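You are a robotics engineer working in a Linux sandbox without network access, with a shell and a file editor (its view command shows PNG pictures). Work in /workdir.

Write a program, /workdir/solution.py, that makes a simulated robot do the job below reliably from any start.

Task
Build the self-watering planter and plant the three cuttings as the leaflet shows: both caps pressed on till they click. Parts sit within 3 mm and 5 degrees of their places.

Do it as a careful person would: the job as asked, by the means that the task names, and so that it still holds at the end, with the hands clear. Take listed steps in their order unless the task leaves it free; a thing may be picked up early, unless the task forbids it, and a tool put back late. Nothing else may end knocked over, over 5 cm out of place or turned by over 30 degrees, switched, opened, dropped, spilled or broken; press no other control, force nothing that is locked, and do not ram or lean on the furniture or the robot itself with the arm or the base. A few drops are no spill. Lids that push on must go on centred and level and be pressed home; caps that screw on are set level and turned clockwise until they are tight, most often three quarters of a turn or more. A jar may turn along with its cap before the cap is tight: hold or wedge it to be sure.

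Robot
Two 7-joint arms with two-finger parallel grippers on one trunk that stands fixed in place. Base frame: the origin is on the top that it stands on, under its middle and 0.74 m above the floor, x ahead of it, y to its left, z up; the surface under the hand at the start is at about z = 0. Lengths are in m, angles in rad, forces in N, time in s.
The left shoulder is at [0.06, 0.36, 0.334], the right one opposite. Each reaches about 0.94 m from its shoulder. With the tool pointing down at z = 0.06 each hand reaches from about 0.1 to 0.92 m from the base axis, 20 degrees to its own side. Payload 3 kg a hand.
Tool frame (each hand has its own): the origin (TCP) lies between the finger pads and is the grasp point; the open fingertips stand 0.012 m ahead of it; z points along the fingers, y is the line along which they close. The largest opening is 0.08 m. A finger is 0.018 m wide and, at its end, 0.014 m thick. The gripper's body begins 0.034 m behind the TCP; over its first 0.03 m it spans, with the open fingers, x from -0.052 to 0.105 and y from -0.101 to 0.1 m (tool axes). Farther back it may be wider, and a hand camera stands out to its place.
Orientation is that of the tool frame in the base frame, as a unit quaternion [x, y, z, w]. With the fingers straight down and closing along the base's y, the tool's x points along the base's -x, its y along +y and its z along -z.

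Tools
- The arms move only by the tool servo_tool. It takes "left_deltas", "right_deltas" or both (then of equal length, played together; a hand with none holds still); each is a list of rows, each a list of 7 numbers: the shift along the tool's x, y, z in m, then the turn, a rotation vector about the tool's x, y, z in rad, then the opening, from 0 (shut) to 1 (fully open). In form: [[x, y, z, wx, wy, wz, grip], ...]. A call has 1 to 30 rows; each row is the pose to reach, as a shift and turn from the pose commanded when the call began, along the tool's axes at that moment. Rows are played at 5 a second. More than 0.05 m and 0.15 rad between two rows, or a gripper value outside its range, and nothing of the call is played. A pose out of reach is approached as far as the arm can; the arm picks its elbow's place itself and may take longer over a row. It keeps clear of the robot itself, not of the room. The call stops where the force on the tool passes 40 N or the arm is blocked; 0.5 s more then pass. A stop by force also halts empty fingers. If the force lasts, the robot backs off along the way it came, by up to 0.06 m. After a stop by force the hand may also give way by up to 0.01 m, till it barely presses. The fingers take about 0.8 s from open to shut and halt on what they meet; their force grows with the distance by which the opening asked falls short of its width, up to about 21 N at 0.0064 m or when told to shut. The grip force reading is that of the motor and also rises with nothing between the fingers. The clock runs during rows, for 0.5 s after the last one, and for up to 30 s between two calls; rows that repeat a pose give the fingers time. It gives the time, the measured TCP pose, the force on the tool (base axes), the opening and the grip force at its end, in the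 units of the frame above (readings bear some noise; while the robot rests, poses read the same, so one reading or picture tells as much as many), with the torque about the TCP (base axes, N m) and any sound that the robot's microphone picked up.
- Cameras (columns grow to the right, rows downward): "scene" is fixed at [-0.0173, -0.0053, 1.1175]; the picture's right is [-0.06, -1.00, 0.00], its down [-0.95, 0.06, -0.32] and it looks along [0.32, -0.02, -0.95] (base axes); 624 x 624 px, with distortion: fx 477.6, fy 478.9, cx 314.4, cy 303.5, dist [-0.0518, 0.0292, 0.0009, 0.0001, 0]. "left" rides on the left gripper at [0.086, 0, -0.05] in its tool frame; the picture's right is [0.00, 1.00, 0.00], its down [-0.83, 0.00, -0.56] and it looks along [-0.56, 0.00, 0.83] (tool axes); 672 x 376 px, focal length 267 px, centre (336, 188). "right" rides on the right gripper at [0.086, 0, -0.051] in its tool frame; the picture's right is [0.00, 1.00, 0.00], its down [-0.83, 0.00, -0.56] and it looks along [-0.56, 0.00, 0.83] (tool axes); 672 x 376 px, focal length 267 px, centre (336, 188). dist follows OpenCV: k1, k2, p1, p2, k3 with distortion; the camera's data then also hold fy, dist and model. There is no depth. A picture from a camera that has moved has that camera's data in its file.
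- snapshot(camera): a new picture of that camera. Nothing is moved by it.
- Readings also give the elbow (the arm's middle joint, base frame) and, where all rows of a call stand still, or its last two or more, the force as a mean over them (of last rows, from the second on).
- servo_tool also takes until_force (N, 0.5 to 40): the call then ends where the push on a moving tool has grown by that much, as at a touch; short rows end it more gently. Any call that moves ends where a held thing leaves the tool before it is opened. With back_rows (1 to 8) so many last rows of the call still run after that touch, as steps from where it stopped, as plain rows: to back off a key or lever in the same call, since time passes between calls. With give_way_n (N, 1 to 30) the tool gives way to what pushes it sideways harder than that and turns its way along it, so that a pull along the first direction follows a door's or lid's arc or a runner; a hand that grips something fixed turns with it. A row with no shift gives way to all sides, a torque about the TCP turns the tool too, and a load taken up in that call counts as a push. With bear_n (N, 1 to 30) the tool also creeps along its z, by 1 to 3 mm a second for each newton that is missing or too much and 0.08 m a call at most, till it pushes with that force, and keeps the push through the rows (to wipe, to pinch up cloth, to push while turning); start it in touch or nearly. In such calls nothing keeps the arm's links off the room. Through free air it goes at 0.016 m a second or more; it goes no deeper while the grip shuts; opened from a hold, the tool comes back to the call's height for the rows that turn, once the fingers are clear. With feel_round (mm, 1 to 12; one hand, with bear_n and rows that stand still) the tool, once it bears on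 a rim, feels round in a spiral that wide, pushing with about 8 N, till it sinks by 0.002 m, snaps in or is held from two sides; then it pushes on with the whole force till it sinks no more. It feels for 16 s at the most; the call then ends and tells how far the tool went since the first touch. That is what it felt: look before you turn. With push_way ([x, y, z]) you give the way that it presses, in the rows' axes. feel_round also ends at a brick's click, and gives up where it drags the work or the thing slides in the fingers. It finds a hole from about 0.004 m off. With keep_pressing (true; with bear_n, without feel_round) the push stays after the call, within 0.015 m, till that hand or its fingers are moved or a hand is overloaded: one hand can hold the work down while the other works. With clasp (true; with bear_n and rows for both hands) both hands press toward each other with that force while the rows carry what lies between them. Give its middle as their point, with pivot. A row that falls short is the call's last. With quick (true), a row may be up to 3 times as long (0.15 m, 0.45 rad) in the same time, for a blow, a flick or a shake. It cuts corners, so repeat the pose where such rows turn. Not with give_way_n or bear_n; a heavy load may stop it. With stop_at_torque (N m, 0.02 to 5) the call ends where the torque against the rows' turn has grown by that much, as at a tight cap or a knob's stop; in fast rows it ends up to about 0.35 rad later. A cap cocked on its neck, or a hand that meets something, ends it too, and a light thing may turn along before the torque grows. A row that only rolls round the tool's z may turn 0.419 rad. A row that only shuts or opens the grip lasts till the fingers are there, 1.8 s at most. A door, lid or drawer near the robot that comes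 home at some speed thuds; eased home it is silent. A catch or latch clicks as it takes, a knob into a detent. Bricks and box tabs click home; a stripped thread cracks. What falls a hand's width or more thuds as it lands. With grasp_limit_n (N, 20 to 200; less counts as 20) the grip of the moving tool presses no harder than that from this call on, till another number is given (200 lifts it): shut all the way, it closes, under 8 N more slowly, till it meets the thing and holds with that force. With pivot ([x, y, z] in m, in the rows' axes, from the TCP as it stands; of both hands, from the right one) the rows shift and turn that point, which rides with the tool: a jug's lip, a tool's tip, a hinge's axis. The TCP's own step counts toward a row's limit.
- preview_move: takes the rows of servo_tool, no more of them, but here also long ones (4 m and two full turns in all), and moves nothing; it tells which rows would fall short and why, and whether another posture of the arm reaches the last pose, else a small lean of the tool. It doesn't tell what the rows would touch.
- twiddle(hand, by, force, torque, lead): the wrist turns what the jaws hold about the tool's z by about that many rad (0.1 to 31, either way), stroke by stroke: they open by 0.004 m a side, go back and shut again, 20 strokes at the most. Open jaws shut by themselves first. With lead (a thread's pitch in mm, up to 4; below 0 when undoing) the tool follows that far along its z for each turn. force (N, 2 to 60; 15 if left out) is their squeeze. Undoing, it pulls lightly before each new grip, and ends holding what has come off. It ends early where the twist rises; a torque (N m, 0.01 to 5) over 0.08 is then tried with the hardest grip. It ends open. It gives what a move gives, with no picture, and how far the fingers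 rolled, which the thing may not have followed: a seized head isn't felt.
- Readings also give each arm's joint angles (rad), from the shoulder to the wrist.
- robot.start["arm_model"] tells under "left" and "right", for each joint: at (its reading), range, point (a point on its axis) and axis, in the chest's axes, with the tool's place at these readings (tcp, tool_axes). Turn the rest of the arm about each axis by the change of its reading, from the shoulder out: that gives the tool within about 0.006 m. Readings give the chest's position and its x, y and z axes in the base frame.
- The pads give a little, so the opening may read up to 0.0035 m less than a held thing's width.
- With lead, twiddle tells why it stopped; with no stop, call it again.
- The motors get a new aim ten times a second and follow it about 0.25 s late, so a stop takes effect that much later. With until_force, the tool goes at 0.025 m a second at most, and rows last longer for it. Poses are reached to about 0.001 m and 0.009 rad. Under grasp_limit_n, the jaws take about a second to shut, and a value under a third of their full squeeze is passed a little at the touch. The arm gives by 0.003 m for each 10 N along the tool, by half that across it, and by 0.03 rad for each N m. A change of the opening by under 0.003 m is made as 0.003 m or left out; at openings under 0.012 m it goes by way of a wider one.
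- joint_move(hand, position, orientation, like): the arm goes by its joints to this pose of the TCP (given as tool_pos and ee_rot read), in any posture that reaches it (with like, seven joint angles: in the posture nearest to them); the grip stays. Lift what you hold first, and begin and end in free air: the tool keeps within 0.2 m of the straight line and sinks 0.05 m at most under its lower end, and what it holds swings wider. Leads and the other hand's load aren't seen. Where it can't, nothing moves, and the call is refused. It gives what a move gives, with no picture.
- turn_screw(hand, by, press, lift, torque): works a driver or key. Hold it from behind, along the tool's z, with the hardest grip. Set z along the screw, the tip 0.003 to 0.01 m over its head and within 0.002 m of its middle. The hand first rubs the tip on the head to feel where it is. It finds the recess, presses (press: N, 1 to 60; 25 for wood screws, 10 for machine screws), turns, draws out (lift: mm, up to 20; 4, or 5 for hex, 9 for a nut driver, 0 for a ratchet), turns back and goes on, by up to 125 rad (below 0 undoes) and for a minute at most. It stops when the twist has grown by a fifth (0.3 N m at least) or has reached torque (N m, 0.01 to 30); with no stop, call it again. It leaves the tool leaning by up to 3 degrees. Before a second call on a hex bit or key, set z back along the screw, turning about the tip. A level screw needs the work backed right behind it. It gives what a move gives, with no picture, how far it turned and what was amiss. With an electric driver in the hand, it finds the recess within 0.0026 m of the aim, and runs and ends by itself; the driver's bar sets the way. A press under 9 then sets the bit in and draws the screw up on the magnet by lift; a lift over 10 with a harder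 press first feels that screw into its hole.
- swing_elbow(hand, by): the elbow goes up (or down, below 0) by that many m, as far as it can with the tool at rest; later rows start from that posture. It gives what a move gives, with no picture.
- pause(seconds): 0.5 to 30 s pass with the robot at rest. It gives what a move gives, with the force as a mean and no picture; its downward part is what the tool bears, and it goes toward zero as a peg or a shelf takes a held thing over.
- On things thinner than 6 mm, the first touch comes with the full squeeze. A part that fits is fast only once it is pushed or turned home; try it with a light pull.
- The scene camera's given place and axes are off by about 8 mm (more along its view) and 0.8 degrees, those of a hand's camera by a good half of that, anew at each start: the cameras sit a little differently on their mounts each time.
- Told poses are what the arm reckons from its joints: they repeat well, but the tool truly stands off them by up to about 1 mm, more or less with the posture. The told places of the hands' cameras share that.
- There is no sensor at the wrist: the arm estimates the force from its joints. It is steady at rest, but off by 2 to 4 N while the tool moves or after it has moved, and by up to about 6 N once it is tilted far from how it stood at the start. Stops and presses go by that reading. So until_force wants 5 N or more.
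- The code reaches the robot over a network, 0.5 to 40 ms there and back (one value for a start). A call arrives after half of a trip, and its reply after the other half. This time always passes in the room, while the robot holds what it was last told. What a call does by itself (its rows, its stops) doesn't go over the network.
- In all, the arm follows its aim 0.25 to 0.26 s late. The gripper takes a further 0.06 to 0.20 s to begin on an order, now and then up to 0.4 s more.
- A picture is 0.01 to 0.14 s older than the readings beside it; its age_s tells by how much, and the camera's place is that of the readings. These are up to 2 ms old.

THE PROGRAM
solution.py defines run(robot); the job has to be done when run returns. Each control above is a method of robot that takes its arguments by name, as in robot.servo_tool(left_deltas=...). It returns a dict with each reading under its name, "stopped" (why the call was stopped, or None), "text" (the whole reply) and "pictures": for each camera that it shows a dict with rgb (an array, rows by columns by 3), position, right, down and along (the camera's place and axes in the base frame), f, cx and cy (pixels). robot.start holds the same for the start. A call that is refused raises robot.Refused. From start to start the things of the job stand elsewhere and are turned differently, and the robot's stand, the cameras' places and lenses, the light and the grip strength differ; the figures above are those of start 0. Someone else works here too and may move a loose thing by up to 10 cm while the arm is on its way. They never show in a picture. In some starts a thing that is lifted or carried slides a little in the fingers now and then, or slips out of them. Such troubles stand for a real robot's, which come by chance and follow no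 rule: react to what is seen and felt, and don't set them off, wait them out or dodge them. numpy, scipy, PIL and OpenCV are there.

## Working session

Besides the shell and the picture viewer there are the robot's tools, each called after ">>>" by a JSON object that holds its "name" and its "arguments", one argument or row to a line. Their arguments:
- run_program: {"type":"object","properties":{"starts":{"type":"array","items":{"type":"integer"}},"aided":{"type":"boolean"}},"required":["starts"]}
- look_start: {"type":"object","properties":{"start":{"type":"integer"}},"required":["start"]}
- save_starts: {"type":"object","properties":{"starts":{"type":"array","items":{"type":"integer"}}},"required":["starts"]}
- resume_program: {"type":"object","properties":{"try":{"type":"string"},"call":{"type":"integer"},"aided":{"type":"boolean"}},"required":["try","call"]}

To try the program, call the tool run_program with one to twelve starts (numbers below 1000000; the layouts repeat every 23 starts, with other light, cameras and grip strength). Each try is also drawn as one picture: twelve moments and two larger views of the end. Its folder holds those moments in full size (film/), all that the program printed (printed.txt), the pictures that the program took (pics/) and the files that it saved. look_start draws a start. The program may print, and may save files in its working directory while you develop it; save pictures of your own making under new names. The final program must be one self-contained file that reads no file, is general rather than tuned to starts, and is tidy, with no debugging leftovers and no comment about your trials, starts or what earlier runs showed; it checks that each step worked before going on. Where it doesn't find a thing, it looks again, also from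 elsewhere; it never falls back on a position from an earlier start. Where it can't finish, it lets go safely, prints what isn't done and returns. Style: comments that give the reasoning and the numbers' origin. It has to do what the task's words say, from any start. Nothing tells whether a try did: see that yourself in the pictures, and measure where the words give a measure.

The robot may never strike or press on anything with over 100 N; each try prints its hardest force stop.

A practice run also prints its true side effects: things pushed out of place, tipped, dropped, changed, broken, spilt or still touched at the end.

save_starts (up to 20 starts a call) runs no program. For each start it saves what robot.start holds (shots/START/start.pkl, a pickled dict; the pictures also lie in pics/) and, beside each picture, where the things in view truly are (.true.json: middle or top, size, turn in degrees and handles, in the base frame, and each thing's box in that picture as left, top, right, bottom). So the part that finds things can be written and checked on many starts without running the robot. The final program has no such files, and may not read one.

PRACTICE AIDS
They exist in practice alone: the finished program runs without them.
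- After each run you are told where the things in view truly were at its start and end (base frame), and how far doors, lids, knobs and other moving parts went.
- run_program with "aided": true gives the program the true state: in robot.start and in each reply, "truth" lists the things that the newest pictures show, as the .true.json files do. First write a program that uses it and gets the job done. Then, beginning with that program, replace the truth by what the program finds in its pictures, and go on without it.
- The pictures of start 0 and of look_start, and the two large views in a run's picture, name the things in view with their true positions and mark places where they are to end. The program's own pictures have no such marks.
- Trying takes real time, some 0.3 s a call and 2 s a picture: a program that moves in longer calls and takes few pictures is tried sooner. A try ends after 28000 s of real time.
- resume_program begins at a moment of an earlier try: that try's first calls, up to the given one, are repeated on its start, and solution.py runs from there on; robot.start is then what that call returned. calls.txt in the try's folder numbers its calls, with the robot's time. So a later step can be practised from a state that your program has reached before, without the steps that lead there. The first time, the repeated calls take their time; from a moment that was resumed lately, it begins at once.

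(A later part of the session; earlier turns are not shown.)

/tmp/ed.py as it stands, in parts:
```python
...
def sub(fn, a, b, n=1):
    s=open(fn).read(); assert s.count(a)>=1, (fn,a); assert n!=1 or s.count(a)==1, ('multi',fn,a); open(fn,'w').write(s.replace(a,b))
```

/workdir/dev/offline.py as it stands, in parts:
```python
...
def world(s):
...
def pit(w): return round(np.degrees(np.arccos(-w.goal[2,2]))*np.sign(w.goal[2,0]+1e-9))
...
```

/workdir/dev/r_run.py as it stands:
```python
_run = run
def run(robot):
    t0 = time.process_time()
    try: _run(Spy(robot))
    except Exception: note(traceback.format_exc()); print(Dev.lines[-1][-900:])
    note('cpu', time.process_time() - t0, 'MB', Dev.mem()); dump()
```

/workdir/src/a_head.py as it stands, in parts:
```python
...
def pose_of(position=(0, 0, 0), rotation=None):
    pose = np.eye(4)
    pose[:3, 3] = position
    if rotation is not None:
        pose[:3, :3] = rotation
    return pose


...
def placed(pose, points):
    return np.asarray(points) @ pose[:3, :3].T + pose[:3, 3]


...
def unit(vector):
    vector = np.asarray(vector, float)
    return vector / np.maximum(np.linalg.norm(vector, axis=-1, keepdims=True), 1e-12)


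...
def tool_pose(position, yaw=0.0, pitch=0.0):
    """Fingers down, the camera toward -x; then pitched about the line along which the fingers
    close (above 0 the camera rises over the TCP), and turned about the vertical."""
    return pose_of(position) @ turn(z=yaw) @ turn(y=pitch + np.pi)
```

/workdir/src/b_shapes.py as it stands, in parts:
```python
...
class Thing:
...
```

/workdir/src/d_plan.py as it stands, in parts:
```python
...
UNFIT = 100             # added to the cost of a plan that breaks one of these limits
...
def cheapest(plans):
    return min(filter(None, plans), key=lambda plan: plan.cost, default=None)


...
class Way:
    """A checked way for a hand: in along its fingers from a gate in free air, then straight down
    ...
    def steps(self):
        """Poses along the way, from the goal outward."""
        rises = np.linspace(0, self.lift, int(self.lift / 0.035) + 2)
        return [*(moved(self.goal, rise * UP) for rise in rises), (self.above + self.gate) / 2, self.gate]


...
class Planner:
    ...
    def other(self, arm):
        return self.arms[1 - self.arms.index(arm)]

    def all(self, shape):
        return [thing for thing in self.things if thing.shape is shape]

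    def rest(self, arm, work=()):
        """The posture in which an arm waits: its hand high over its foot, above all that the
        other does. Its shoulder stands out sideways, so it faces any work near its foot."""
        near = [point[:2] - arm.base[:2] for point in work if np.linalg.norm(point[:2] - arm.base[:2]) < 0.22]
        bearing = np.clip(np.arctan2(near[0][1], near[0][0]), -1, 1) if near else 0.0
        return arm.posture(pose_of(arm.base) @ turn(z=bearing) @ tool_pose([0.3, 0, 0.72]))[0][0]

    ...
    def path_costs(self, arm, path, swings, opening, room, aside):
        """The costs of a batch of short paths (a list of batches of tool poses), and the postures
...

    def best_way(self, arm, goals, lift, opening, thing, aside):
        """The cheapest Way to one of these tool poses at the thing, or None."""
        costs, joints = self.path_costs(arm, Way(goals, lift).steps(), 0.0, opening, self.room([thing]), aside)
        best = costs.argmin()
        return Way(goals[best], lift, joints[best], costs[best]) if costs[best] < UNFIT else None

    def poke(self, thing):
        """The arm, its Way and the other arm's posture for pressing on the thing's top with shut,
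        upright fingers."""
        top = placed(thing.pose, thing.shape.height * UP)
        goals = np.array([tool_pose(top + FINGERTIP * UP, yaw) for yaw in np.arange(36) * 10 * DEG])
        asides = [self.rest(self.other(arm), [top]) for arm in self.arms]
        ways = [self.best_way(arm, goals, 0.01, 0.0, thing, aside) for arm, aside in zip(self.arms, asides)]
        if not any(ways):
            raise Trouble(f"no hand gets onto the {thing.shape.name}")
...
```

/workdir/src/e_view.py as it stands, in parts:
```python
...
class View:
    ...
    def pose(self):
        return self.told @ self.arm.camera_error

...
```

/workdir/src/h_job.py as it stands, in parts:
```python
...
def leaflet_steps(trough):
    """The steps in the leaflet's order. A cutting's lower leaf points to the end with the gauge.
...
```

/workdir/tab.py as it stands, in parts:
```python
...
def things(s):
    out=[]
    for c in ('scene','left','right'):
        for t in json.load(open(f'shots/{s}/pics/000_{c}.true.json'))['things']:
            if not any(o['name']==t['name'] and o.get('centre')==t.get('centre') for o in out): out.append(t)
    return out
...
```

```bash
cd /workdir && cat src/e_view.py
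```

```text
# ----------------------------------------------------------------------------- pictures

# A colour's tones are the logarithms of its brightness, of red over green and of blue over green.
# Light and shade change only the first. DARK is added to each level to calm the grain in shadows.
TONES, DARK = np.array([[1 / 3, 1, 0], [1 / 3, -1, -1], [1 / 3, 0, 1]], np.float32), 12
TABLE_RGB = np.array([62, 78, 73])      # each camera's gains are set so that the table reads this
# The things' tones as measured in such pictures, and then how far each of the three spreads.
COLOURS = {
    "table": (4.4, -0.2, -0.06, 0.35, 0.03, 0.025), "room": (4.8, -0.03, 0.02, 0.6, 0.04, 0.06),
    "grey": (4.3, -0.03, -0.01, 0.3, 0.025, 0.025), "white": (5.35, -0.02, -0.01, 0.15, 0.025, 0.025),
    "print": (5.0, -0.01, -0.03, 0.4, 0.035, 0.035), "wood": (4.7, 0.15, -0.29, 0.3, 0.025, 0.035),
    "cane": (4.4, 0.18, -0.48, 0.25, 0.04, 0.055), "cream": (4.65, 0.035, -0.155, 0.35, 0.035, 0.025),
    "clear": (4.9, -0.1, -0.01, 0.18, 0.025, 0.02), "blue": (4.3, -0.41, 0.39, 0.55, 0.13, 0.09),
    "clay": (3.9, 0.59, -0.23, 0.5, 0.12, 0.07), "red": (4.1, 0.95, -0.2, 0.35, 0.13, 0.1),
    "green": (3.8, -0.66, -0.43, 0.35, 0.1, 0.08), "leaf": (3.9, -0.35, -0.48, 0.3, 0.09, 0.12),
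    "brown": (3.7, 0.09, -0.12, 0.25, 0.06, 0.06)}


def edge_strength(slopes, brighter):
    """How clear edges are, from rows of the colours' slopes across them (see circle_mark)."""
    return np.where(brighter[:, None] == 0, np.linalg.norm(slopes, axis=2),
                    (-brighter[:, None] * slopes.sum(2) / np.sqrt(3)).clip(0))


class View:
    """A picture of a hand's camera, with where it was taken and what of the robot is in it."""

    def __init__(self, arm, picture, balls, held=None):
        self.arm, self.balls = arm, balls
        self.rgb = picture["rgb"]
        self.told = camera_pose(picture)
        self.focal = picture["f"]
        self.centre = np.array([picture["cx"], picture["cy"]]) - 0.5    # pixels count from 0
        self.tool = self.told @ inverse(arm.mount)      # has one more digit than the tool's reading
        self.width = arm.width
        self.held = held and Thing(held.shape, self.tool @ arm.hold)

    @property
    def pose(self):
        return self.told @ self.arm.camera_error

    def local(self, points):
        pose = self.pose
        return (points - pose[:3, 3]) @ pose[:3, :3]

    def pixels(self, points):
        local = self.local(points)
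        return self.focal * local[..., :2] / np.maximum(local[..., 2:], 0.001) + self.centre

    def points(self, pixels, depths):
        """The points that lie behind these pixels, this far along the camera's axis."""
        flat = np.c_[(pixels - self.centre) / self.focal, np.ones(len(pixels))]
        return placed(self.pose, flat * np.reshape(depths, (-1, 1)))

    def sample(self, image, pixels):
        pixels = pixels.astype(np.float32)
        return cv2.remap(image, pixels[..., 0], pixels[..., 1], cv2.INTER_LINEAR,
                         borderMode=cv2.BORDER_REPLICATE)

    def to_robot(self, points):
        """At which share of the way to each point the line of sight meets the fingers or links."""
        eye = self.pose[:3, 3]
        lows, highs = (corners[:4, None] for corners in hand_boxes(self.width))
        start = placed(inverse(self.tool), eye)
        rays = placed(inverse(self.tool), points) - start + 1e-9
        meets = np.stack([(lows - 0.001 - start) / rays, (highs + 0.001 - start) / rays])
        enter, leave = meets.min(0).max(2), meets.max(0).min(2)
        shares = np.where(enter < leave, enter / 1.1, np.inf).min(0)        # with their shadows
        middles = self.balls[:, :3] - eye
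        nearest = unit(points - eye) @ middles.T
        inside = nearest ** 2 - (np.sum(middles * middles, 1) - self.balls[:, 3] ** 2)
        k, ball = np.nonzero((inside > 0) & (nearest > 0))
        reach = nearest[k, ball] - np.sqrt(inside[k, ball])
        np.minimum.at(shares, k, reach / np.linalg.norm(points[k] - eye, axis=1))
        return shares

    def to_things(self, points, things):
        """At which share of the way to each point the line of sight first meets one of the things,
        and that thing's colour there."""
        shares, colours = np.full(len(points), np.inf), np.full(len(points), None)
        eye = self.pose[:3, 3]
        ways = unit(points - eye)
        for thing in things:
            back = inverse(thing.pose)
            for piece in thing.shape.pieces:
                toward = placed(thing.pose, piece.middle) - eye
                near = np.flatnonzero(toward @ toward - (ways @ toward) ** 2 < piece.extent ** 2)
                if len(near):
                    enter, leave = piece.span(placed(back, eye), placed(back, points[near]))
                    met = (enter < leave) & (enter < shares[near]) & (leave > 0)
                    shares[near[met]] = enter[met]
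                    colours[near[met]] = piece.colour or thing.shape.colour
        return shares, colours

    def behind_things(self, points, things, reach=0.995):
        return self.to_things(points, things)[0] < reach

    @cached_property
    def tones(self):
        return np.log(cv2.GaussianBlur(self.rgb * self.arm.gains, (0, 0), 0.7) + DARK) @ TONES

    def likeness(self, colour):
        """How well each pixel fits the colour, from 0 to 1; 0.5 at three spreads off."""
        means, spreads = np.array(COLOURS[colour]).reshape(2, 3)
        off = cv2.transform(self.tones, np.c_[np.diag(1 / spreads), -means / spreads])
        return 1 / (1 + np.square(cv2.transform(off * off, np.full((1, 3), 1 / 9))))

    def backdrop(self, things, table):
        """What the picture would show if there were only these things on the table: the depth at
        each pixel, how well the pixel fits a colour that would be there or just beside it, and
        whether two colours meet there."""
        height, width = self.rgb.shape[:2]
        rows, columns = np.mgrid[1.5:height:4, 1.5:width:4]
        eye = self.pose[:3, 3]
        ends = self.points(np.c_[columns.ravel(), rows.ravel()], 1.0)
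        floor = eye[2] / np.maximum(eye[2] - ends[:, 2], 0.01)
        spots = (eye + floor[:, None] * (ends - eye))[:, :2]
        depths, colours = self.to_things(ends, things + [self.held] * bool(self.held))
        colours[depths == np.inf] = "room"
        colours[(depths == np.inf) & ((spots > table[0]) & (spots < table[1])).all(1)] = "table"
        robot = self.to_robot(ends)
        colours[robot < np.minimum(depths, floor)] = "room"

        def enlarged(values, widen=1):
            image = cv2.dilate(values.reshape(rows.shape).astype(np.float32), np.ones((widen, widen)))
            return cv2.resize(image, (width, height), interpolation=cv2.INTER_NEAREST)

        areas = {colour: enlarged(colours == colour, 3) for colour in set(colours)}
        fits = np.max([self.likeness(colour) * area for colour, area in areas.items()], 0)
        return enlarged(np.minimum.reduce([depths, floor, robot])), fits, sum(areas.values()) > 1

    @cached_property
    def bare(self):
        """1 where the picture shows nothing but the table for 2 px around."""
        return cv2.erode((self.likeness("table") > 0.5).astype(np.uint8), np.ones((5, 5)))

    def misses(self, thing):
        """Whether the picture shows the bare table where much of the thing should be."""
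        probes = placed(thing.pose, thing.shape.probes)
        pixels = self.pixels(probes[self.frames(probes)])
        return len(pixels) > len(probes) / 2 and self.sample(self.bare, pixels[None]).mean() > 0.4

    def frames(self, points):
        pixels = self.pixels(points)
        return ((self.local(points)[:, 2] > 0.03) & (pixels > 3).all(1)
                & (pixels < np.array(self.rgb.shape[1::-1]) - 4).all(1))

    def sees(self, points, things=()):
        seen = self.frames(points)
        seen[seen] = self.to_robot(points[seen]) > 1
        seen[seen] = ~self.behind_things(points[seen], things)
        return seen

    def edges_of(self, thing, others):
        """Where the picture should show edges of the thing: points on it, the edges' outward
        directions in the picture, and which side is the brighter (see circle_mark)."""
        shape, found = thing.shape, []
        if self.local(thing.middle)[2] < 0.03:
            return np.zeros((0, 3)), np.zeros((0, 2)), np.zeros(0)
        for piece in shape.outlined:
            corners = placed(thing.pose, piece.corners)
            pixels = self.pixels(corners)
            loop = cv2.convexHull(pixels.astype(np.float32), returnPoints=False)[:, 0]
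            loop = np.r_[loop, loop[0]]
            sides = np.diff(pixels[loop], axis=0)
            marks = np.r_[0, np.cumsum(np.linalg.norm(sides, axis=1))]
            places = np.interp(np.arange(0.5, marks[-1], max(2.0, marks[-1] / 160)),
                               marks, np.arange(len(loop)))
            k, share = places.astype(int), (places % 1)[:, None]
            points = corners[loop[k]] * (1 - share) + corners[loop[k + 1]] * share
            normals = unit(sides[k, ::-1] * [1, -1])
            # An outline that lies over another piece of the same thing shows no sure edge.
            beside = self.points(self.pixels(points) + 1.5 * normals, self.local(points)[:, 2])
            free = ~self.behind_things(beside, [thing], reach=np.inf)
            found.append((points[free], normals[free], np.zeros(free.sum())))
        if shape.marks:
            points = placed(thing.pose, shape.marks[0])
            outward = shape.marks[1] @ thing.pose[:3, :3].T
            along = self.pixels(points + 1e-4 * np.cross(thing.pose[:3, 2], outward)) - self.pixels(points)
            # Seen at under 12 degrees, the edges on a face run into each other.
            free = ((unit(self.pose[:3, 3] - points) @ thing.pose[:3, 2] > 0.2)
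                    & ~self.behind_things(points + 0.001 * thing.pose[:3, 2], [thing]))
            found.append((points[free], unit(along[free, ::-1] * [-1, 1]), shape.marks[2][free]))
        if not found:
            return np.zeros((0, 3)), np.zeros((0, 2)), np.zeros(0)
        points, normals, brighter = (np.concatenate(column) for column in zip(*found))
        seen = self.sees(points, others)
        return points[seen], normals[seen], brighter[seen]

    def finger_edges(self):
        """The same for two edges on each finger, where its dark pad meets the metal."""
        points, normals = [], []
        for side in (-1, 1):
            for ends in (((9, 9.5, -4), (9, 9.36, 8)), ((6, 6.94, -7), (-6, 6.94, -7))):
                line = placed(self.tool, (np.linspace(*ends, 12) * MM + [0, self.width / 2, 0]) * [1, side, 1])
                across = unit(np.diff(self.pixels(line), axis=0).mean(0))[::-1] * [1, -1]
                points += list(line)
                normals += [side * np.sign(across[0]) * across] * len(line)
        return np.array(points), np.array(normals), np.full(len(points), -1)

    @cached_property
    def smooth(self):
        return cv2.GaussianBlur(self.rgb, (0, 0), 0.9)

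    def best_shift(self, pixels, normals, brighter, reach):
        """The shift within reach (px) that lays most of these edges on edges of the picture."""
        shifts = np.mgrid[-reach:reach + 1, -reach:reach + 1].reshape(2, -1).T
        some = slice(None, None, len(pixels) // 150 + 1)
        slopes = sum(0.5 * side * self.sample(self.smooth, (pixels + side * normals)[some, None] + shifts)
                     for side in (-1, 1))
        shown = np.tanh(edge_strength(slopes, brighter[some]) / 12).mean(0)
        return shifts[np.argmax(shown * (1 - 0.15 * np.sum(shifts ** 2, 1) / reach ** 2))]

    def nearest_edges(self, pixels, normals, brighter, reach):
        """How far out along the normals the clearest edge within reach (px) lies, and whether
        there is one."""
        steps = np.arange(-reach - 2, reach + 2.01, 0.5)
        line = pixels[:, None] + steps[:, None] * normals[:, None]
        aside = (normals[:, ::-1] * [1, -1])[:, None]
        image = self.rgb.astype(np.float32)
        colours = np.mean([self.sample(image, line + k * aside) for k in (-0.7, 0, 0.7)], 0)
        slopes = 2 * gaussian_filter1d(colours, 1.4, axis=1, order=1)       # per pixel
        strength = edge_strength(slopes, brighter)
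        peaks = ((strength >= np.roll(strength, 1, 1)) & (strength >= np.roll(strength, -1, 1))
                 & (np.abs(steps) <= reach))
        best = np.argmax(strength * peaks * np.exp(-0.5 * (steps / reach) ** 2), 1)
        best, row = best.clip(1, len(steps) - 2), np.arange(len(pixels))
        before, top, after = (strength[row, best + k] for k in (-1, 0, 1))
        offsets = steps[best] + 0.25 * (before - after) / np.minimum(before - 2 * top + after, -1e-6)
        return offsets, peaks[row, best] & (top > 3)        # grain stays under 3 levels a pixel


def colour_shown(thing, views, others):
    """How well the views show the thing's colour where they see it, from 0 to 1; 1 if they do not."""
    probes, fits = placed(thing.pose, thing.shape.probes), []
    for view in views:
        pixels = view.pixels(probes[view.sees(probes, others + [view.held] * bool(view.held))])
        fits += list(view.sample(view.likeness(thing.shape.colour), pixels[None])[0]) if len(pixels) else []
    return np.mean(fits) if len(fits) > 10 else 1.0


def align(thing, views, others, spread, reach=0.006, frame=None, calibrate=None):
    """Moves the thing till its edges lie on those in the views. Returns the share of them that
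    is found there and their number.

    spread says how far it may have shifted along, and turned about, the axes of frame (the
    base's, at the thing's middle, if left out); 0 holds it. reach is how far off it may be at
    first. With calibrate, an arm, that arm's camera error is solved for as well; once that is
    small, the edges of its fingers tie the camera to the TCP.
    """
    frame = pose_of(thing.middle) if frame is None else frame
    # The unknowns: the thing's shift and turn, the camera's, and how far blur widens outlines.
    spread = np.r_[spread, np.repeat([0.006, 0.01], 3) * (calibrate is not None), 0.3]
    total, support = np.zeros(13), np.zeros(0, bool)
    for first, share in zip([True] + [False] * 5, (1, 0.7, 0.5, 0.3, 0, 0)):
        sights = [(view, True, *view.edges_of(thing, others + [view.held] * bool(view.held and not thing.held)))
                  for view in views]
        sights += [(view, False, *view.finger_edges()) for view in views if view.arm is calibrate and reach < 0.01]
        slopes, errors, scales, found, owns = [], [], [], [], []
        for view, own, points, normals, brighter in sights:
            if not len(points):
                continue
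            local = view.local(points)
            pixel_reach = round(np.clip(share * reach * view.focal / np.median(local[:, 2]), 2, 14))
            pixels, shift = view.pixels(points), np.zeros(2)
            if first:
                shift = view.best_shift(pixels, normals, brighter, pixel_reach)
                pixel_reach = max(pixel_reach // 2, 2)
            offsets, good = view.nearest_edges(pixels + shift, normals, brighter, pixel_reach)
            # How a point's picture moves along its normal as the point moves.
            pull = view.focal / local[:, 2:] * np.c_[
                normals, -np.sum(normals * local[:, :2], 1) / local[:, 2]]
            framed = own * pull @ view.pose[:3, :3].T @ frame[:3, :3]
            slopes.append(np.c_[
                framed, np.cross(placed(inverse(frame), points), framed),
                -np.c_[pull, np.cross(local, pull)] * (view.arm is calibrate), brighter == 0])
            errors.append(offsets + normals @ shift - total[12] * (brighter == 0))
            scales.append(np.full(len(points), pixel_reach / 5 + np.linalg.norm(shift) / 3))
            found.append(good)
            owns.append(np.full(len(points), own))
        if not any(map(any, owns)):
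            return 0.0, 0
        slopes, errors, scales, found, owns = map(np.concatenate, (slopes, errors, scales, found, owns))
        slopes, step = slopes * spread, np.zeros(13)
        for _ in range(6):
            # Cauchy weights. Neighbouring points err alike, so each counts as if 1.5 px off.
            weights = found / (1 + ((errors - slopes @ step) / scales) ** 2) / 1.5 ** 2
            step = np.linalg.solve(slopes.T * weights @ slopes + np.eye(13),
                                   slopes.T * weights @ errors - total / np.maximum(spread, 1e-9))
        support = (found & (np.abs(errors - slopes @ step) < 1))[owns]
        step *= spread
        total += step
        thing.pose = frame @ moved(turn(*step[3:6]), step[:3]) @ inverse(frame) @ thing.pose
        if calibrate is not None:
            calibrate.camera_error = calibrate.camera_error @ moved(turn(*step[9:12]), step[6:9])
    return support.mean(), len(support)
```

```bash
cd /workdir && cat src/f_find.py; cat /tmp/p3.py; cat dev/offline.py; cat dev/ed.py
```

```text
# ----------------------------------------------------------------------------- finding things

def set_gains(arm, views):
    """Sets the camera's gains by the table, whose dull green fills most of the views."""
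    pixels = np.vstack([cv2.blur(view.rgb, (4, 4))[::4, ::4].reshape(-1, 3) for view in views])
    tones = np.log(pixels + float(DARK)) @ TONES
    table = (np.abs(tones - COLOURS["table"][:3]) < [1, 0.09, 0.12]).all(1)
    if table.mean() > 0.05:
        arm.gains = (TABLE_RGB / np.median(pixels[table], 0)).astype(np.float32)


class Evidence:
    """What the views say of a colour at each point of a lattice over an area of the table: up to
    1 for each view that shows it there, down to -1 for each that shows just what the map has behind
    that point. Views in which the map's things or the robot hide the point have no say."""

    STEP = np.array([3, 3, 6]) * MM

    def __init__(self, views, colour, things, table, area, height=0.2):
        self.corner = np.r_[area[0], 0.003]
        size = np.ceil((np.r_[area[1], height] - self.corner) / self.STEP).astype(int)
        self.votes, self.voters = np.zeros((2, *size[::-1]), np.float32)
        xs, ys = np.arange(size[0], dtype=np.float32), np.arange(size[1], dtype=np.float32)[:, None]
        for view in views:
            depths, backdrop, borders = view.backdrop(things, table)
            say = view.likeness(colour) - backdrop * (colour != "table")
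            say[borders & (say > 0)] *= 0.5     # where two colours blur, they may pass for a third
            layers = np.dstack([say, depths + 0.002])
            lens = np.array([[view.focal, 0, view.centre[0]], [0, view.focal, view.centre[1]], [0, 0, 1]])
            to_pixels = lens @ (inverse(view.pose) @ pose_of(self.corner, np.diag(self.STEP)))[:3]
            for level in range(size[2]):
                warp = np.c_[to_pixels[:, :2], to_pixels[:, 2:] @ [level, 1]].astype(np.float32)
                said, limit = cv2.split(cv2.warpPerspective(
                    layers, warp, tuple(size[:2]), flags=cv2.WARP_INVERSE_MAP | cv2.INTER_NEAREST))
                depth = warp[2, 0] * xs + (warp[2, 1] * ys + warp[2, 2])
                seen = (depth > 0.03) & (depth < limit)
                self.votes[level] += said * seen
                self.voters[level] += seen

    def at(self, poses, points):
        """The votes and the voters at a thing's points, in a row for each of its poses. Outside
        the lattice all speaks against it."""
        points = points @ poses[:, :3, :3].swapaxes(1, 2) + poses[:, None, :3, 3]
        cells = np.moveaxis((points - self.corner) / self.STEP, -1, 0)[::-1]
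        cells[0] = cells[0].clip(0)
        return map_coordinates(self.votes, cells, order=1, cval=-1), map_coordinates(self.voters, cells, order=1, cval=2)

    def merits(self, poses, probes, halo=()):
        """For each pose the mean say at the probes, less what speaks for the colour in the halo.
        What few views see counts for less."""
        votes, voters = self.at(poses, probes)
        merits = votes.mean(1) / (voters.mean(1) + 0.7)
        if len(halo):
            votes, voters = self.at(poses, halo)
            merits -= (votes.clip(0) / (voters + 0.7)).mean(1)
        return merits

    def best_points(self, count, random):
        """Points drawn from those with the best say."""
        say = self.votes / (self.voters + 1.5)
        cells = np.argwhere(say >= say.max() - 0.4 * abs(say.max()))
        return self.corner + cells[random.integers(len(cells), size=count), ::-1] * self.STEP


def table_edges(views):
    """The corners of the table (least and greatest x and y), as far as the views show it."""
    area = np.array([[-0.1, -1.2], [1.2, 1.2]])
    evidence = Evidence(views, "table", [], area, area, 0.004)
    green = (evidence.votes[0] > 0.4 * np.maximum(evidence.voters[0], 1)).astype(np.uint8)
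    cells = np.argwhere(cv2.morphologyEx(green, cv2.MORPH_OPEN, np.ones((15, 15))))[:, ::-1]
    if not len(cells):
        raise Trouble("the table is not to be seen")
    corners = area[0] + np.array([cells.min(0), cells.max(0)]) * Evidence.STEP[:2]
    corners[0, 0] = min(corners[0, 0], -0.03)       # the near edge lies behind the robot's feet
    return corners


def search(shape, evidence, random, count=6000):
    """The poses of the shape that the evidence bears out best, and how well each.

    A candidate is the x and y of its middle, its height over the table, and its heading, tilt
    and spin. Heights and tilts below 0 count as 0: most things stand upright on the table, so any
    other pose has to be borne out a little better. What is not picked up is always upright, and
    the leaflet faces the robot.
    """
    def poses_of(draws):
        lift, tilt = draws[:, [2, 4]].clip(0, [0.2, 0.3 if shape is DECK else np.pi]).T * bool(shape.grips)
        heading = 0.7 * np.sin(draws[:, 3]) - np.pi / 2 if shape is LEAFLET else draws[:, 3]
        poses = turns_about(2, heading) @ turns_about(1, tilt) @ turns_about(2, draws[:, 5] * (tilt > 0))
        lowest = (poses[:, 2, :3] @ shape.corners.T).min(1)
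        return moved(poses, np.c_[draws[:, :2] - poses[:, :2, :3] @ shape.middle, lift - lowest])

    def merits(draws):
        return evidence.merits(poses_of(draws), shape.probes, shape.halo) - 0.04 * (draws[:, [2, 4]] > 0).sum(1)

    # Each first candidate has one of its probes on a point with a good say.
    draws = np.c_[np.zeros((count, 3)), random.uniform(-np.pi, np.pi, (count, 3))]
    draws[::4, 4] = np.pi / 2
    draws[:, 4] *= bool(shape.grips) and shape is not DECK
    poses = poses_of(draws)
    probes = shape.probes[random.integers(len(shape.probes), size=count), :, None]
    draws[:, :3] = evidence.best_points(count, random) - (poses[:, :3, :3] @ probes)[..., 0] - poses[:, :3, 3]
    draws[random.uniform(size=count) < 0.6, 2] = -0.01
    merit = merits(draws)
    changes = np.r_[np.full(3, 0.002 + 0.1 * shape.extent), 0.15 if shape.large else 0.3, 0.2, 0.3]
    for generation in range(12):
        # Of those at about the same spot, the best few of each tilt stay, so that rivals live on.
        keep, crowd = [], max(4 - generation // 2, 1)
        for k in np.argsort(-merit):
            alike = ((np.linalg.norm(draws[keep, :2] - draws[k, :2], axis=1) < shape.extent)
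                     & (np.abs(draws[keep, 4].clip(0) - max(draws[k, 4], 0)) < 0.5))
            keep += [k] * bool(alike.sum() < crowd)
            if len(keep) >= 8 * crowd:
                break
        changed = draws[keep, None] + 0.8 ** generation * changes * random.normal(size=(len(keep), 50, 6))
        if shape.large:     # a long thing fits nearly as well when it is slid along itself
            changed[:, 30:] = draws[keep, None]
            changed[:, 30:, :2] += poses_of(draws[keep])[:, None, :2, 0] * random.uniform(-0.12, 0.12, (len(keep), 20, 1))
        changed[:, 0] = draws[keep]
        changed[draws[keep, 4] <= 0, :, 4] = 0
        found = merits(changed.reshape(-1, 6)).reshape(len(keep), -1)
        draws, merit = changed[np.arange(len(keep)), found.argmax(1)], found.max(1)
    best = [k for k in np.argsort(-merit)[:5] if merit[k] > max(merit.max() - 0.15, 0.12)]
    return zip(poses_of(draws)[best], merit[best])


def settle(thing, views, others):
    """Fits a thing that is roughly found to its edges. Returns the share of them that is there."""
    free = bool(thing.shape.grips)
    for reach in (0.01, 0.005) if thing.shape.large else (0.005,):
        spin = reach / max(thing.shape.extent, 0.02)
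        spread = np.r_[reach, reach, free * np.array([0.003, 0.05, 0.05]), spin]
        support = align(thing, views, others, spread, reach)[0]
    # What is nearly upright, or nearly on the table, is taken to be so, unless that fits clearly worse.
    askew = -1, None
    if tilt_of(thing.pose) < 0.15:
        askew = support - 0.12, thing.pose
        thing.pose = moved(thing.set_down(thing.middle * [1, 1, 0], True), thing.bottom * UP)
    on_table = thing.bottom < 0.0025
    thing.pose = moved(thing.pose, -thing.bottom * on_table * UP)
    spread = [0.002, 0.002, 0.002 * (not on_table), 0, 0, 0.05 * (thing.shape.turns or not thing.standing)]
    plain = align(thing, views, others, spread, 0.003)[0], thing.pose
    support, thing.pose = plain if plain[0] > askew[0] else askew
    return support


def twins_of(shape, pose):
    """The poses that colour alone does not tell from this one."""
    twists = (turns_about(2, np.arange(4) * np.pi / 2) if shape is BOARD else
              turns_about(2, [0, np.pi]) if shape in (TROUGH, DECK) else
              turns_about(0, [0] if shape in (LEAFLET, ARCH, CUTTING) else [0, np.pi]))
    return pose @ moved(twists, shape.middle) @ pose_of(-shape.middle)


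def spin_by_leaves(cutting, views, others, table):
    leaves = Evidence(views, "leaf", others, table, cutting.middle[:2] + [[-0.08], [0.08]])
    blades = np.vstack([piece.skin for piece in CUTTING.pieces if piece.colour == "leaf"])
    spun = cutting.pose @ turns_about(2, np.arange(90) * 4 * DEG)
    cutting.pose = spun[leaves.merits(spun, blades).argmax()]


def mouth_shown(cap, views, others):
    """The clear cap's outline is nearly the same either way round. But the rim of its mouth, from
    11 mm out, is a tenth darker than what lies within, and its closed end is plain. Above 0 if
    the views show such a rim where this pose has the mouth, below 0 if they show none."""
    inner, rim = (placed(cap.pose, ring(radius * MM, [0, 0, 0], 60)) for radius in (9, 12.3))
    steps, weights = [0.0], [0.3]
    for view in views:
        facing = unit(cap.pose[:3, 3] - view.pose[:3, 3]) @ cap.pose[:3, 2]
        seen = view.sees(rim, others)
        if facing > 0.2 and seen.any():
            within, outside = view.sample(view.tones, view.pixels(np.array([inner[seen], rim[seen]])))[..., 0]
            steps += list((within - outside).clip(-0.15, 0.15) - 0.04)      # glints are clipped
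            weights += [facing ** 2] * seen.sum()
    return np.average(steps, weights=weights)


def calibrate(trough, views):
    """Measures the trough, and how far each camera stands off its told place, in views of the
    trough from several sides. Which way round it stands shows only now."""
    arms, trials = list({view.arm: None for view in views}), []
    for pose in twins_of(TROUGH, trough.pose):
        trough.pose, supports = pose, []
        for arm in arms:
            arm.camera_error = np.eye(4)
        for shift, reach, both in ((0.006, 0.016, False), (0.003, 0.008, False), (0.002, 0.003, True)):
            supports = [align(trough, [view for view in views if both or view.arm is arm], [],
                              [shift, shift, 0, 0, 0, 0.02], reach, calibrate=arm)[0] for arm in arms]
        trials.append((min(supports), trough.pose, [arm.camera_error for arm in arms]))
    support, trough.pose, errors = max(trials, key=lambda trial: trial[0])
    for arm, error in zip(arms, errors):
        arm.camera_error = error
    return support


def find(shape, views, things, table, area, random, likely=None):
    """A thing of this shape that the views show in the area and that is not among the things on
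    the map; or None. Both its colour and its edges have to be there. Against a pose that is
    likely beforehand, any other has to fit much better."""
    evidence = Evidence(views, shape.colour, things, table, area, 0.03 if shape is LEAFLET else max(shape.height + 0.08, 0.15))
    best, best_merit = None, 0.8
    find.log = []  # DEV
    candidates = [(twin, merit) for pose, merit in search(shape, evidence, random) for twin in twins_of(shape, pose)
                  if twin[2, 2] > -0.7 or shape not in (ARCH, CUTTING, FLOAT)]      # these cannot stand on their heads
    if likely is not None:
        candidates.append((likely, evidence.merits(likely[None], shape.probes, shape.halo)[0] + 0.15))
    for pose, merit in candidates:
        thing = Thing(shape, pose)
        if shape is CUTTING and pose is not likely:
            spin_by_leaves(thing, views, things, table)
        # A thing is rather upright than on its side, and rather so than upside down.
        whole = 2 * merit + settle(thing, views, things) + 0.05 * thing.pose[2, 2]
        if shape is GAUGE_CAP:
            whole += 3 * mouth_shown(thing, views, things)
        find.log.append((whole, merit, *thing.middle / MM, tilt_of(thing.pose) / DEG))  # DEV
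        if whole > best_merit:
            best, best_merit = thing, whole
    if best:
        # From afar, only plain cases are taken for sure. Leaves and the clear cap's mouth need a close look.
        best.sure = shape.large or (best_merit > 1.3 and tilt_of(best.pose) < 0.01 and shape not in (CUTTING, GAUGE_CAP))
    return best
from offline import *
from rv import run_views
for s,sh in ((9,FILLER_CAP),(15,FILLER_CAP),(17,GAUGE_CAP)):
    V,A,T=run_views((19,s),['left '+sh.name],err=True);v=V[-1]
    P=world(s);P.things=v.things;cap=P.all(sh)[0];cap.pose=[thing_of(t) for t in v.e['truth'] if t['name']==sh.name][0].pose
    top=placed(cap.pose,sh.height*UP);print(s,top)
    goals=np.array([tool_pose(top+FINGERTIP*UP,y) for y in np.arange(12)*30*DEG])
    for arm in P.arms:
        aside=P.rest(P.other(arm),[top]);q,ok=arm.posture(goals)
        print(arm.side,ok.sum());print(np.c_[P.spare(arm,q,0,P.room([cap]),aside)/MM,((arm.slack(q)-LEAST_SLACK)*100).min(1),(arm.slack(q)-LEAST_SLACK).argmin(1)].T.round().astype(int))
from layouts import *
class FR: pass
def world(s):
    T=[thing_of(t) for t in recs(s)]
    has=lambda sh:[t for t in T if t.shape is sh]
    A=has(ARCH)
    if not has(BOARD):
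        p=A[0].pose.copy();p[:3,3]=(A[0].pose[:3,3]+A[1].pose[:3,3])/2*[1,1,0];T.append(Thing(BOARD,p@pose_of([0,-.085,0])))
    yt=round((has(BOARD)[0].pose[1,3]+.345)/.1)*.1
    if not has(TROUGH): T.append(Thing(TROUGH,pose_of([.245 if s==9 else .295,yt,0])@turn(z=-90*DEG)))
    if not has(LEAFLET): T.append(Thing(LEAFLET,pose_of([.665,yt-.03,0])@turn(z=-90*DEG)))
    r=FR();r.start=pickle.load(open(f'/workdir/shots/{s}/start.pkl','rb'))
    arms=[Arm(r,'left'),Arm(r,'right')];P=Planner(arms);P.things=T
    P.table=np.array([[-.1,yt-.645],[.727 if s==9 else .777,yt+.665]]);P.fence=P.table+[[-.35,-.15],[.025,.15]]
    for a in arms:a.joints=P.rest(a)
    return P
def pit(w): return round(np.degrees(np.arccos(-w.goal[2,2]))*np.sign(w.goal[2,0]+1e-9))
def desc(m): return m and f"{m.arm.side[0]}{pit(m.pick)}/{pit(m.put)}g{m.thing.shape.grips.index(m.grip)}={m.cost:.1f}"
if __name__=='__main__':
  for a in sys.argv[1:]:
    s,x,y=map(int,a.split(','));P=world(s);t=min(P.things,key=lambda t:np.linalg.norm(t.middle[:2]-np.array([x,y])*MM));out=[]
    for k in range(3): t0=time.time();m=P.transfer(t);out+=[desc(m),f'{time.time()-t0:.1f}s']
    print(a,t.shape.name,*out,flush=True)
import re
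def sub(fn, a, b, n=1):
    s=open(fn).read(); assert s.count(a)>=1, (fn,a); assert n!=1 or s.count(a)==1, ('multi',fn,a); open(fn,'w').write(s.replace(a,b))
```

```bash
cd /workdir && cp -r src bak/src_0400 && cat > /tmp/x.py <<'EOF'
from ed import sub
f='src/d_plan.py'
sub(f,'''        other does. Its shoulder stands out sideways, so it faces any work near its foot."""
        near = [point[:2] - arm.base[:2] for point in work if np.linalg.norm(point[:2] - arm.base[:2]) < 0.22]
        bearing = np.clip(np.arctan2(near[0][1], near[0][0]), -1, 1) if near else 0.0
''','''        other does. Its shoulder stands out sideways, so where the work is near its foot, it faces
        the other arm's wrist there; only roughly, so that it need not move for each new part."""
        bearing = 0.0
        for point in sorted(work, key=lambda point: np.linalg.norm((point - arm.base)[:2]))[:1]:
            x, y, _ = point + 0.1 * unit(self.other(arm).base - point) - arm.base
            if np.linalg.norm((point - arm.base)[:2]) < 0.35:
                bearing = np.clip(0.35 * round(np.arctan2(y, x) / 0.35), -1.05, 1.05)
''')
sub(f,'''    def best_way(self, arm, goals, lift, opening, thing, aside):
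        """The cheapest Way to one of these tool poses at the thing, or None."""
        costs, joints = self.path_costs(arm, Way(goals, lift).steps(), 0.0, opening, self.room([thing]), aside)
        best = costs.argmin()
        return Way(goals[best], lift, joints[best], costs[best]) if costs[best] < UNFIT else None

    def poke(self, thing):
        """The arm, its Way and the other arm's posture for pressing on the thing's top with shut,
        upright fingers."""
        top = placed(thing.pose, thing.shape.height * UP)
        goals = np.array([tool_pose(top + FINGERTIP * UP, yaw) for yaw in np.arange(36) * 10 * DEG])
        asides = [self.rest(self.other(arm), [top]) for arm in self.arms]
        ways = [self.best_way(arm, goals, 0.01, 0.0, thing, aside) for arm, aside in zip(self.arms, asides)]
''','''    def best_way(self, arm, goals, lift, opening, thing, aside, costs=0.0):
        """The cheapest Way to one of these tool poses at the thing, or None."""
        ways, room = [], self.room([thing])
        for swing in (0, -0.5, 0.5, -1, 1):
            more, joints = self.path_costs(arm, Way(goals, lift).steps(), swing, opening, room, aside)
            best = np.argmin(more + costs)
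            ways += [Way(goals[best], lift, joints[best], (more + costs)[best])] * bool(more[best] < UNFIT)
        return cheapest(ways)

    def poke(self, thing):
        """The arm, its Way and the other arm's posture for pressing on the middle of the thing's
        top with shut fingers. Best they stand upright; where they lean, their lower edge presses."""
        top = placed(thing.pose, thing.shape.height * UP)
        yaws, pitches = np.mgrid[0:360:15, -45:46:15].reshape(2, -1) * DEG
        goals = np.array([tool_pose(top, yaw, pitch) @ pose_of([0.009 * np.sign(pitch), 0, -FINGERTIP])
                          for yaw, pitch in zip(yaws, pitches)])
        asides = [self.rest(self.other(arm), [top]) for arm in self.arms]
        ways = [self.best_way(arm, goals, 0.01, 0.0, thing, aside, 3 * np.abs(pitches))
                for arm, aside in zip(self.arms, asides)]
''')
EOF
./py /tmp/x.py && cat py && cat > /tmp/p4.py <<'EOF'
from offline import *
import time
for s in (9,15,17,1,2):
    P=world(s);tr=P.all(TROUGH)[0];steps=leaflet_steps(tr)
    for sh in (FILLER_CAP,GAUGE_CAP):
        k=[st.shape for st in steps].index(sh)
        keep=[t for t in P.things if t.shape not in [st.shape for st in steps[:k+1]]]
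        old=P.things
        P.things=keep+[Thing(st.shape,st.seat) for st in steps[:k+1]]
        cap=P.things[-1];t0=time.time()
        try:
            arm,way,aside=P.poke(cap)
            lo=placed(way.goal,[[x,0,.012] for x in(-.009,.009)])
            print(s,sh.name,cap.pose[:3,3].round(3),arm.side,pit(way),round(way.cost,2),way.gate_joints.round(2),aside[0].round(2),((lo-placed(cap.pose,sh.height*UP))/MM).round(1).tolist(),round(time.time()-t0,1))
        except Trouble as e: print(s,sh.name,e)
        P.things=old
EOF
./build dev/r_run.py; export OMP_NUM_THREADS=1; ./py /tmp/p4.py
```

```text
#!/bin/bash
PYTHONPATH=$PYTHONPATH:/workdir/dev exec python3 "$@"
2352 solution.py
9 filler cap [ 0.27 -0.24  0.07] left 0 0.0 [ 1.23  0.47  0.    1.88  0.    0.79 -0.08] 0.7 [[2.3, -8.7, 0.0], [-2.3, 8.7, 0.0]] 2.5
9 gauge cap [ 0.22 -0.24  0.1 ] left -15 0.81 [ 1.27  0.31  0.    2.04  0.36  0.71 -1.36] 1.05 [[-12.3, -12.3, 4.7], [0.0, 0.0, 0.0]] 1.5
15 filler cap [ 0.32 -0.34  0.07] left 0 0.0 [ 1.21  0.82  0.    1.28  0.    1.04 -0.1 ] 0.35 [[2.3, -8.7, 0.0], [-2.3, 8.7, 0.0]] 2.2
15 gauge cap [ 0.27 -0.34  0.1 ] left -15 1.02 [ 0.88  0.83  0.5   1.24 -0.12  1.22 -1.84] 0.7 [[-17.4, 0.0, 4.7], [0.0, 0.0, 0.0]] 1.4
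17 filler cap [ 0.32 -0.24  0.07] left 0 0.0 [ 1.16  0.52  0.    1.8  -0.    0.82  0.11] 0.7 [[4.5, -7.8, 0.0], [-4.5, 7.8, 0.0]] 2.3
17 gauge cap [ 0.27 -0.24  0.1 ] left 0 0.02 [1.24 0.4  0.   1.87 0.   0.88 1.24] 1.05 [[9.0, 0.0, 0.0], [-9.0, 0.0, 0.0]] 1.5
1 filler cap [0.32 0.06 0.07] right 0 0.0 [ 1.01  0.13  0.    2.41  0.    0.6  -0.04] -0.0 [[4.5, 7.8, 0.0], [-4.5, -7.8, 0.0]] 2.8
1 gauge cap [0.27 0.06 0.1 ] right 0 0.0 [ 1.11 -0.04  0.    2.48  0.    0.7   0.07] -0.0 [[4.5, 7.8, 0.0], [-4.5, -7.8, 0.0]] 1.6
2 filler cap [0.32 0.06 0.07] right 0 0.0 [ 1.01  0.13  0.    2.41 -0.    0.6  -0.04] 0.0 [[4.5, 7.8, 0.0], [-4.5, -7.8, 0.0]] 2.2
2 gauge cap [0.27 0.06 0.1 ] right 0 0.0 [ 1.11 -0.04  0.    2.48 -0.    0.7   0.07] 0.0 [[4.5, 7.8, 0.0], [-4.5, -7.8, 0.0]] 1.5
```

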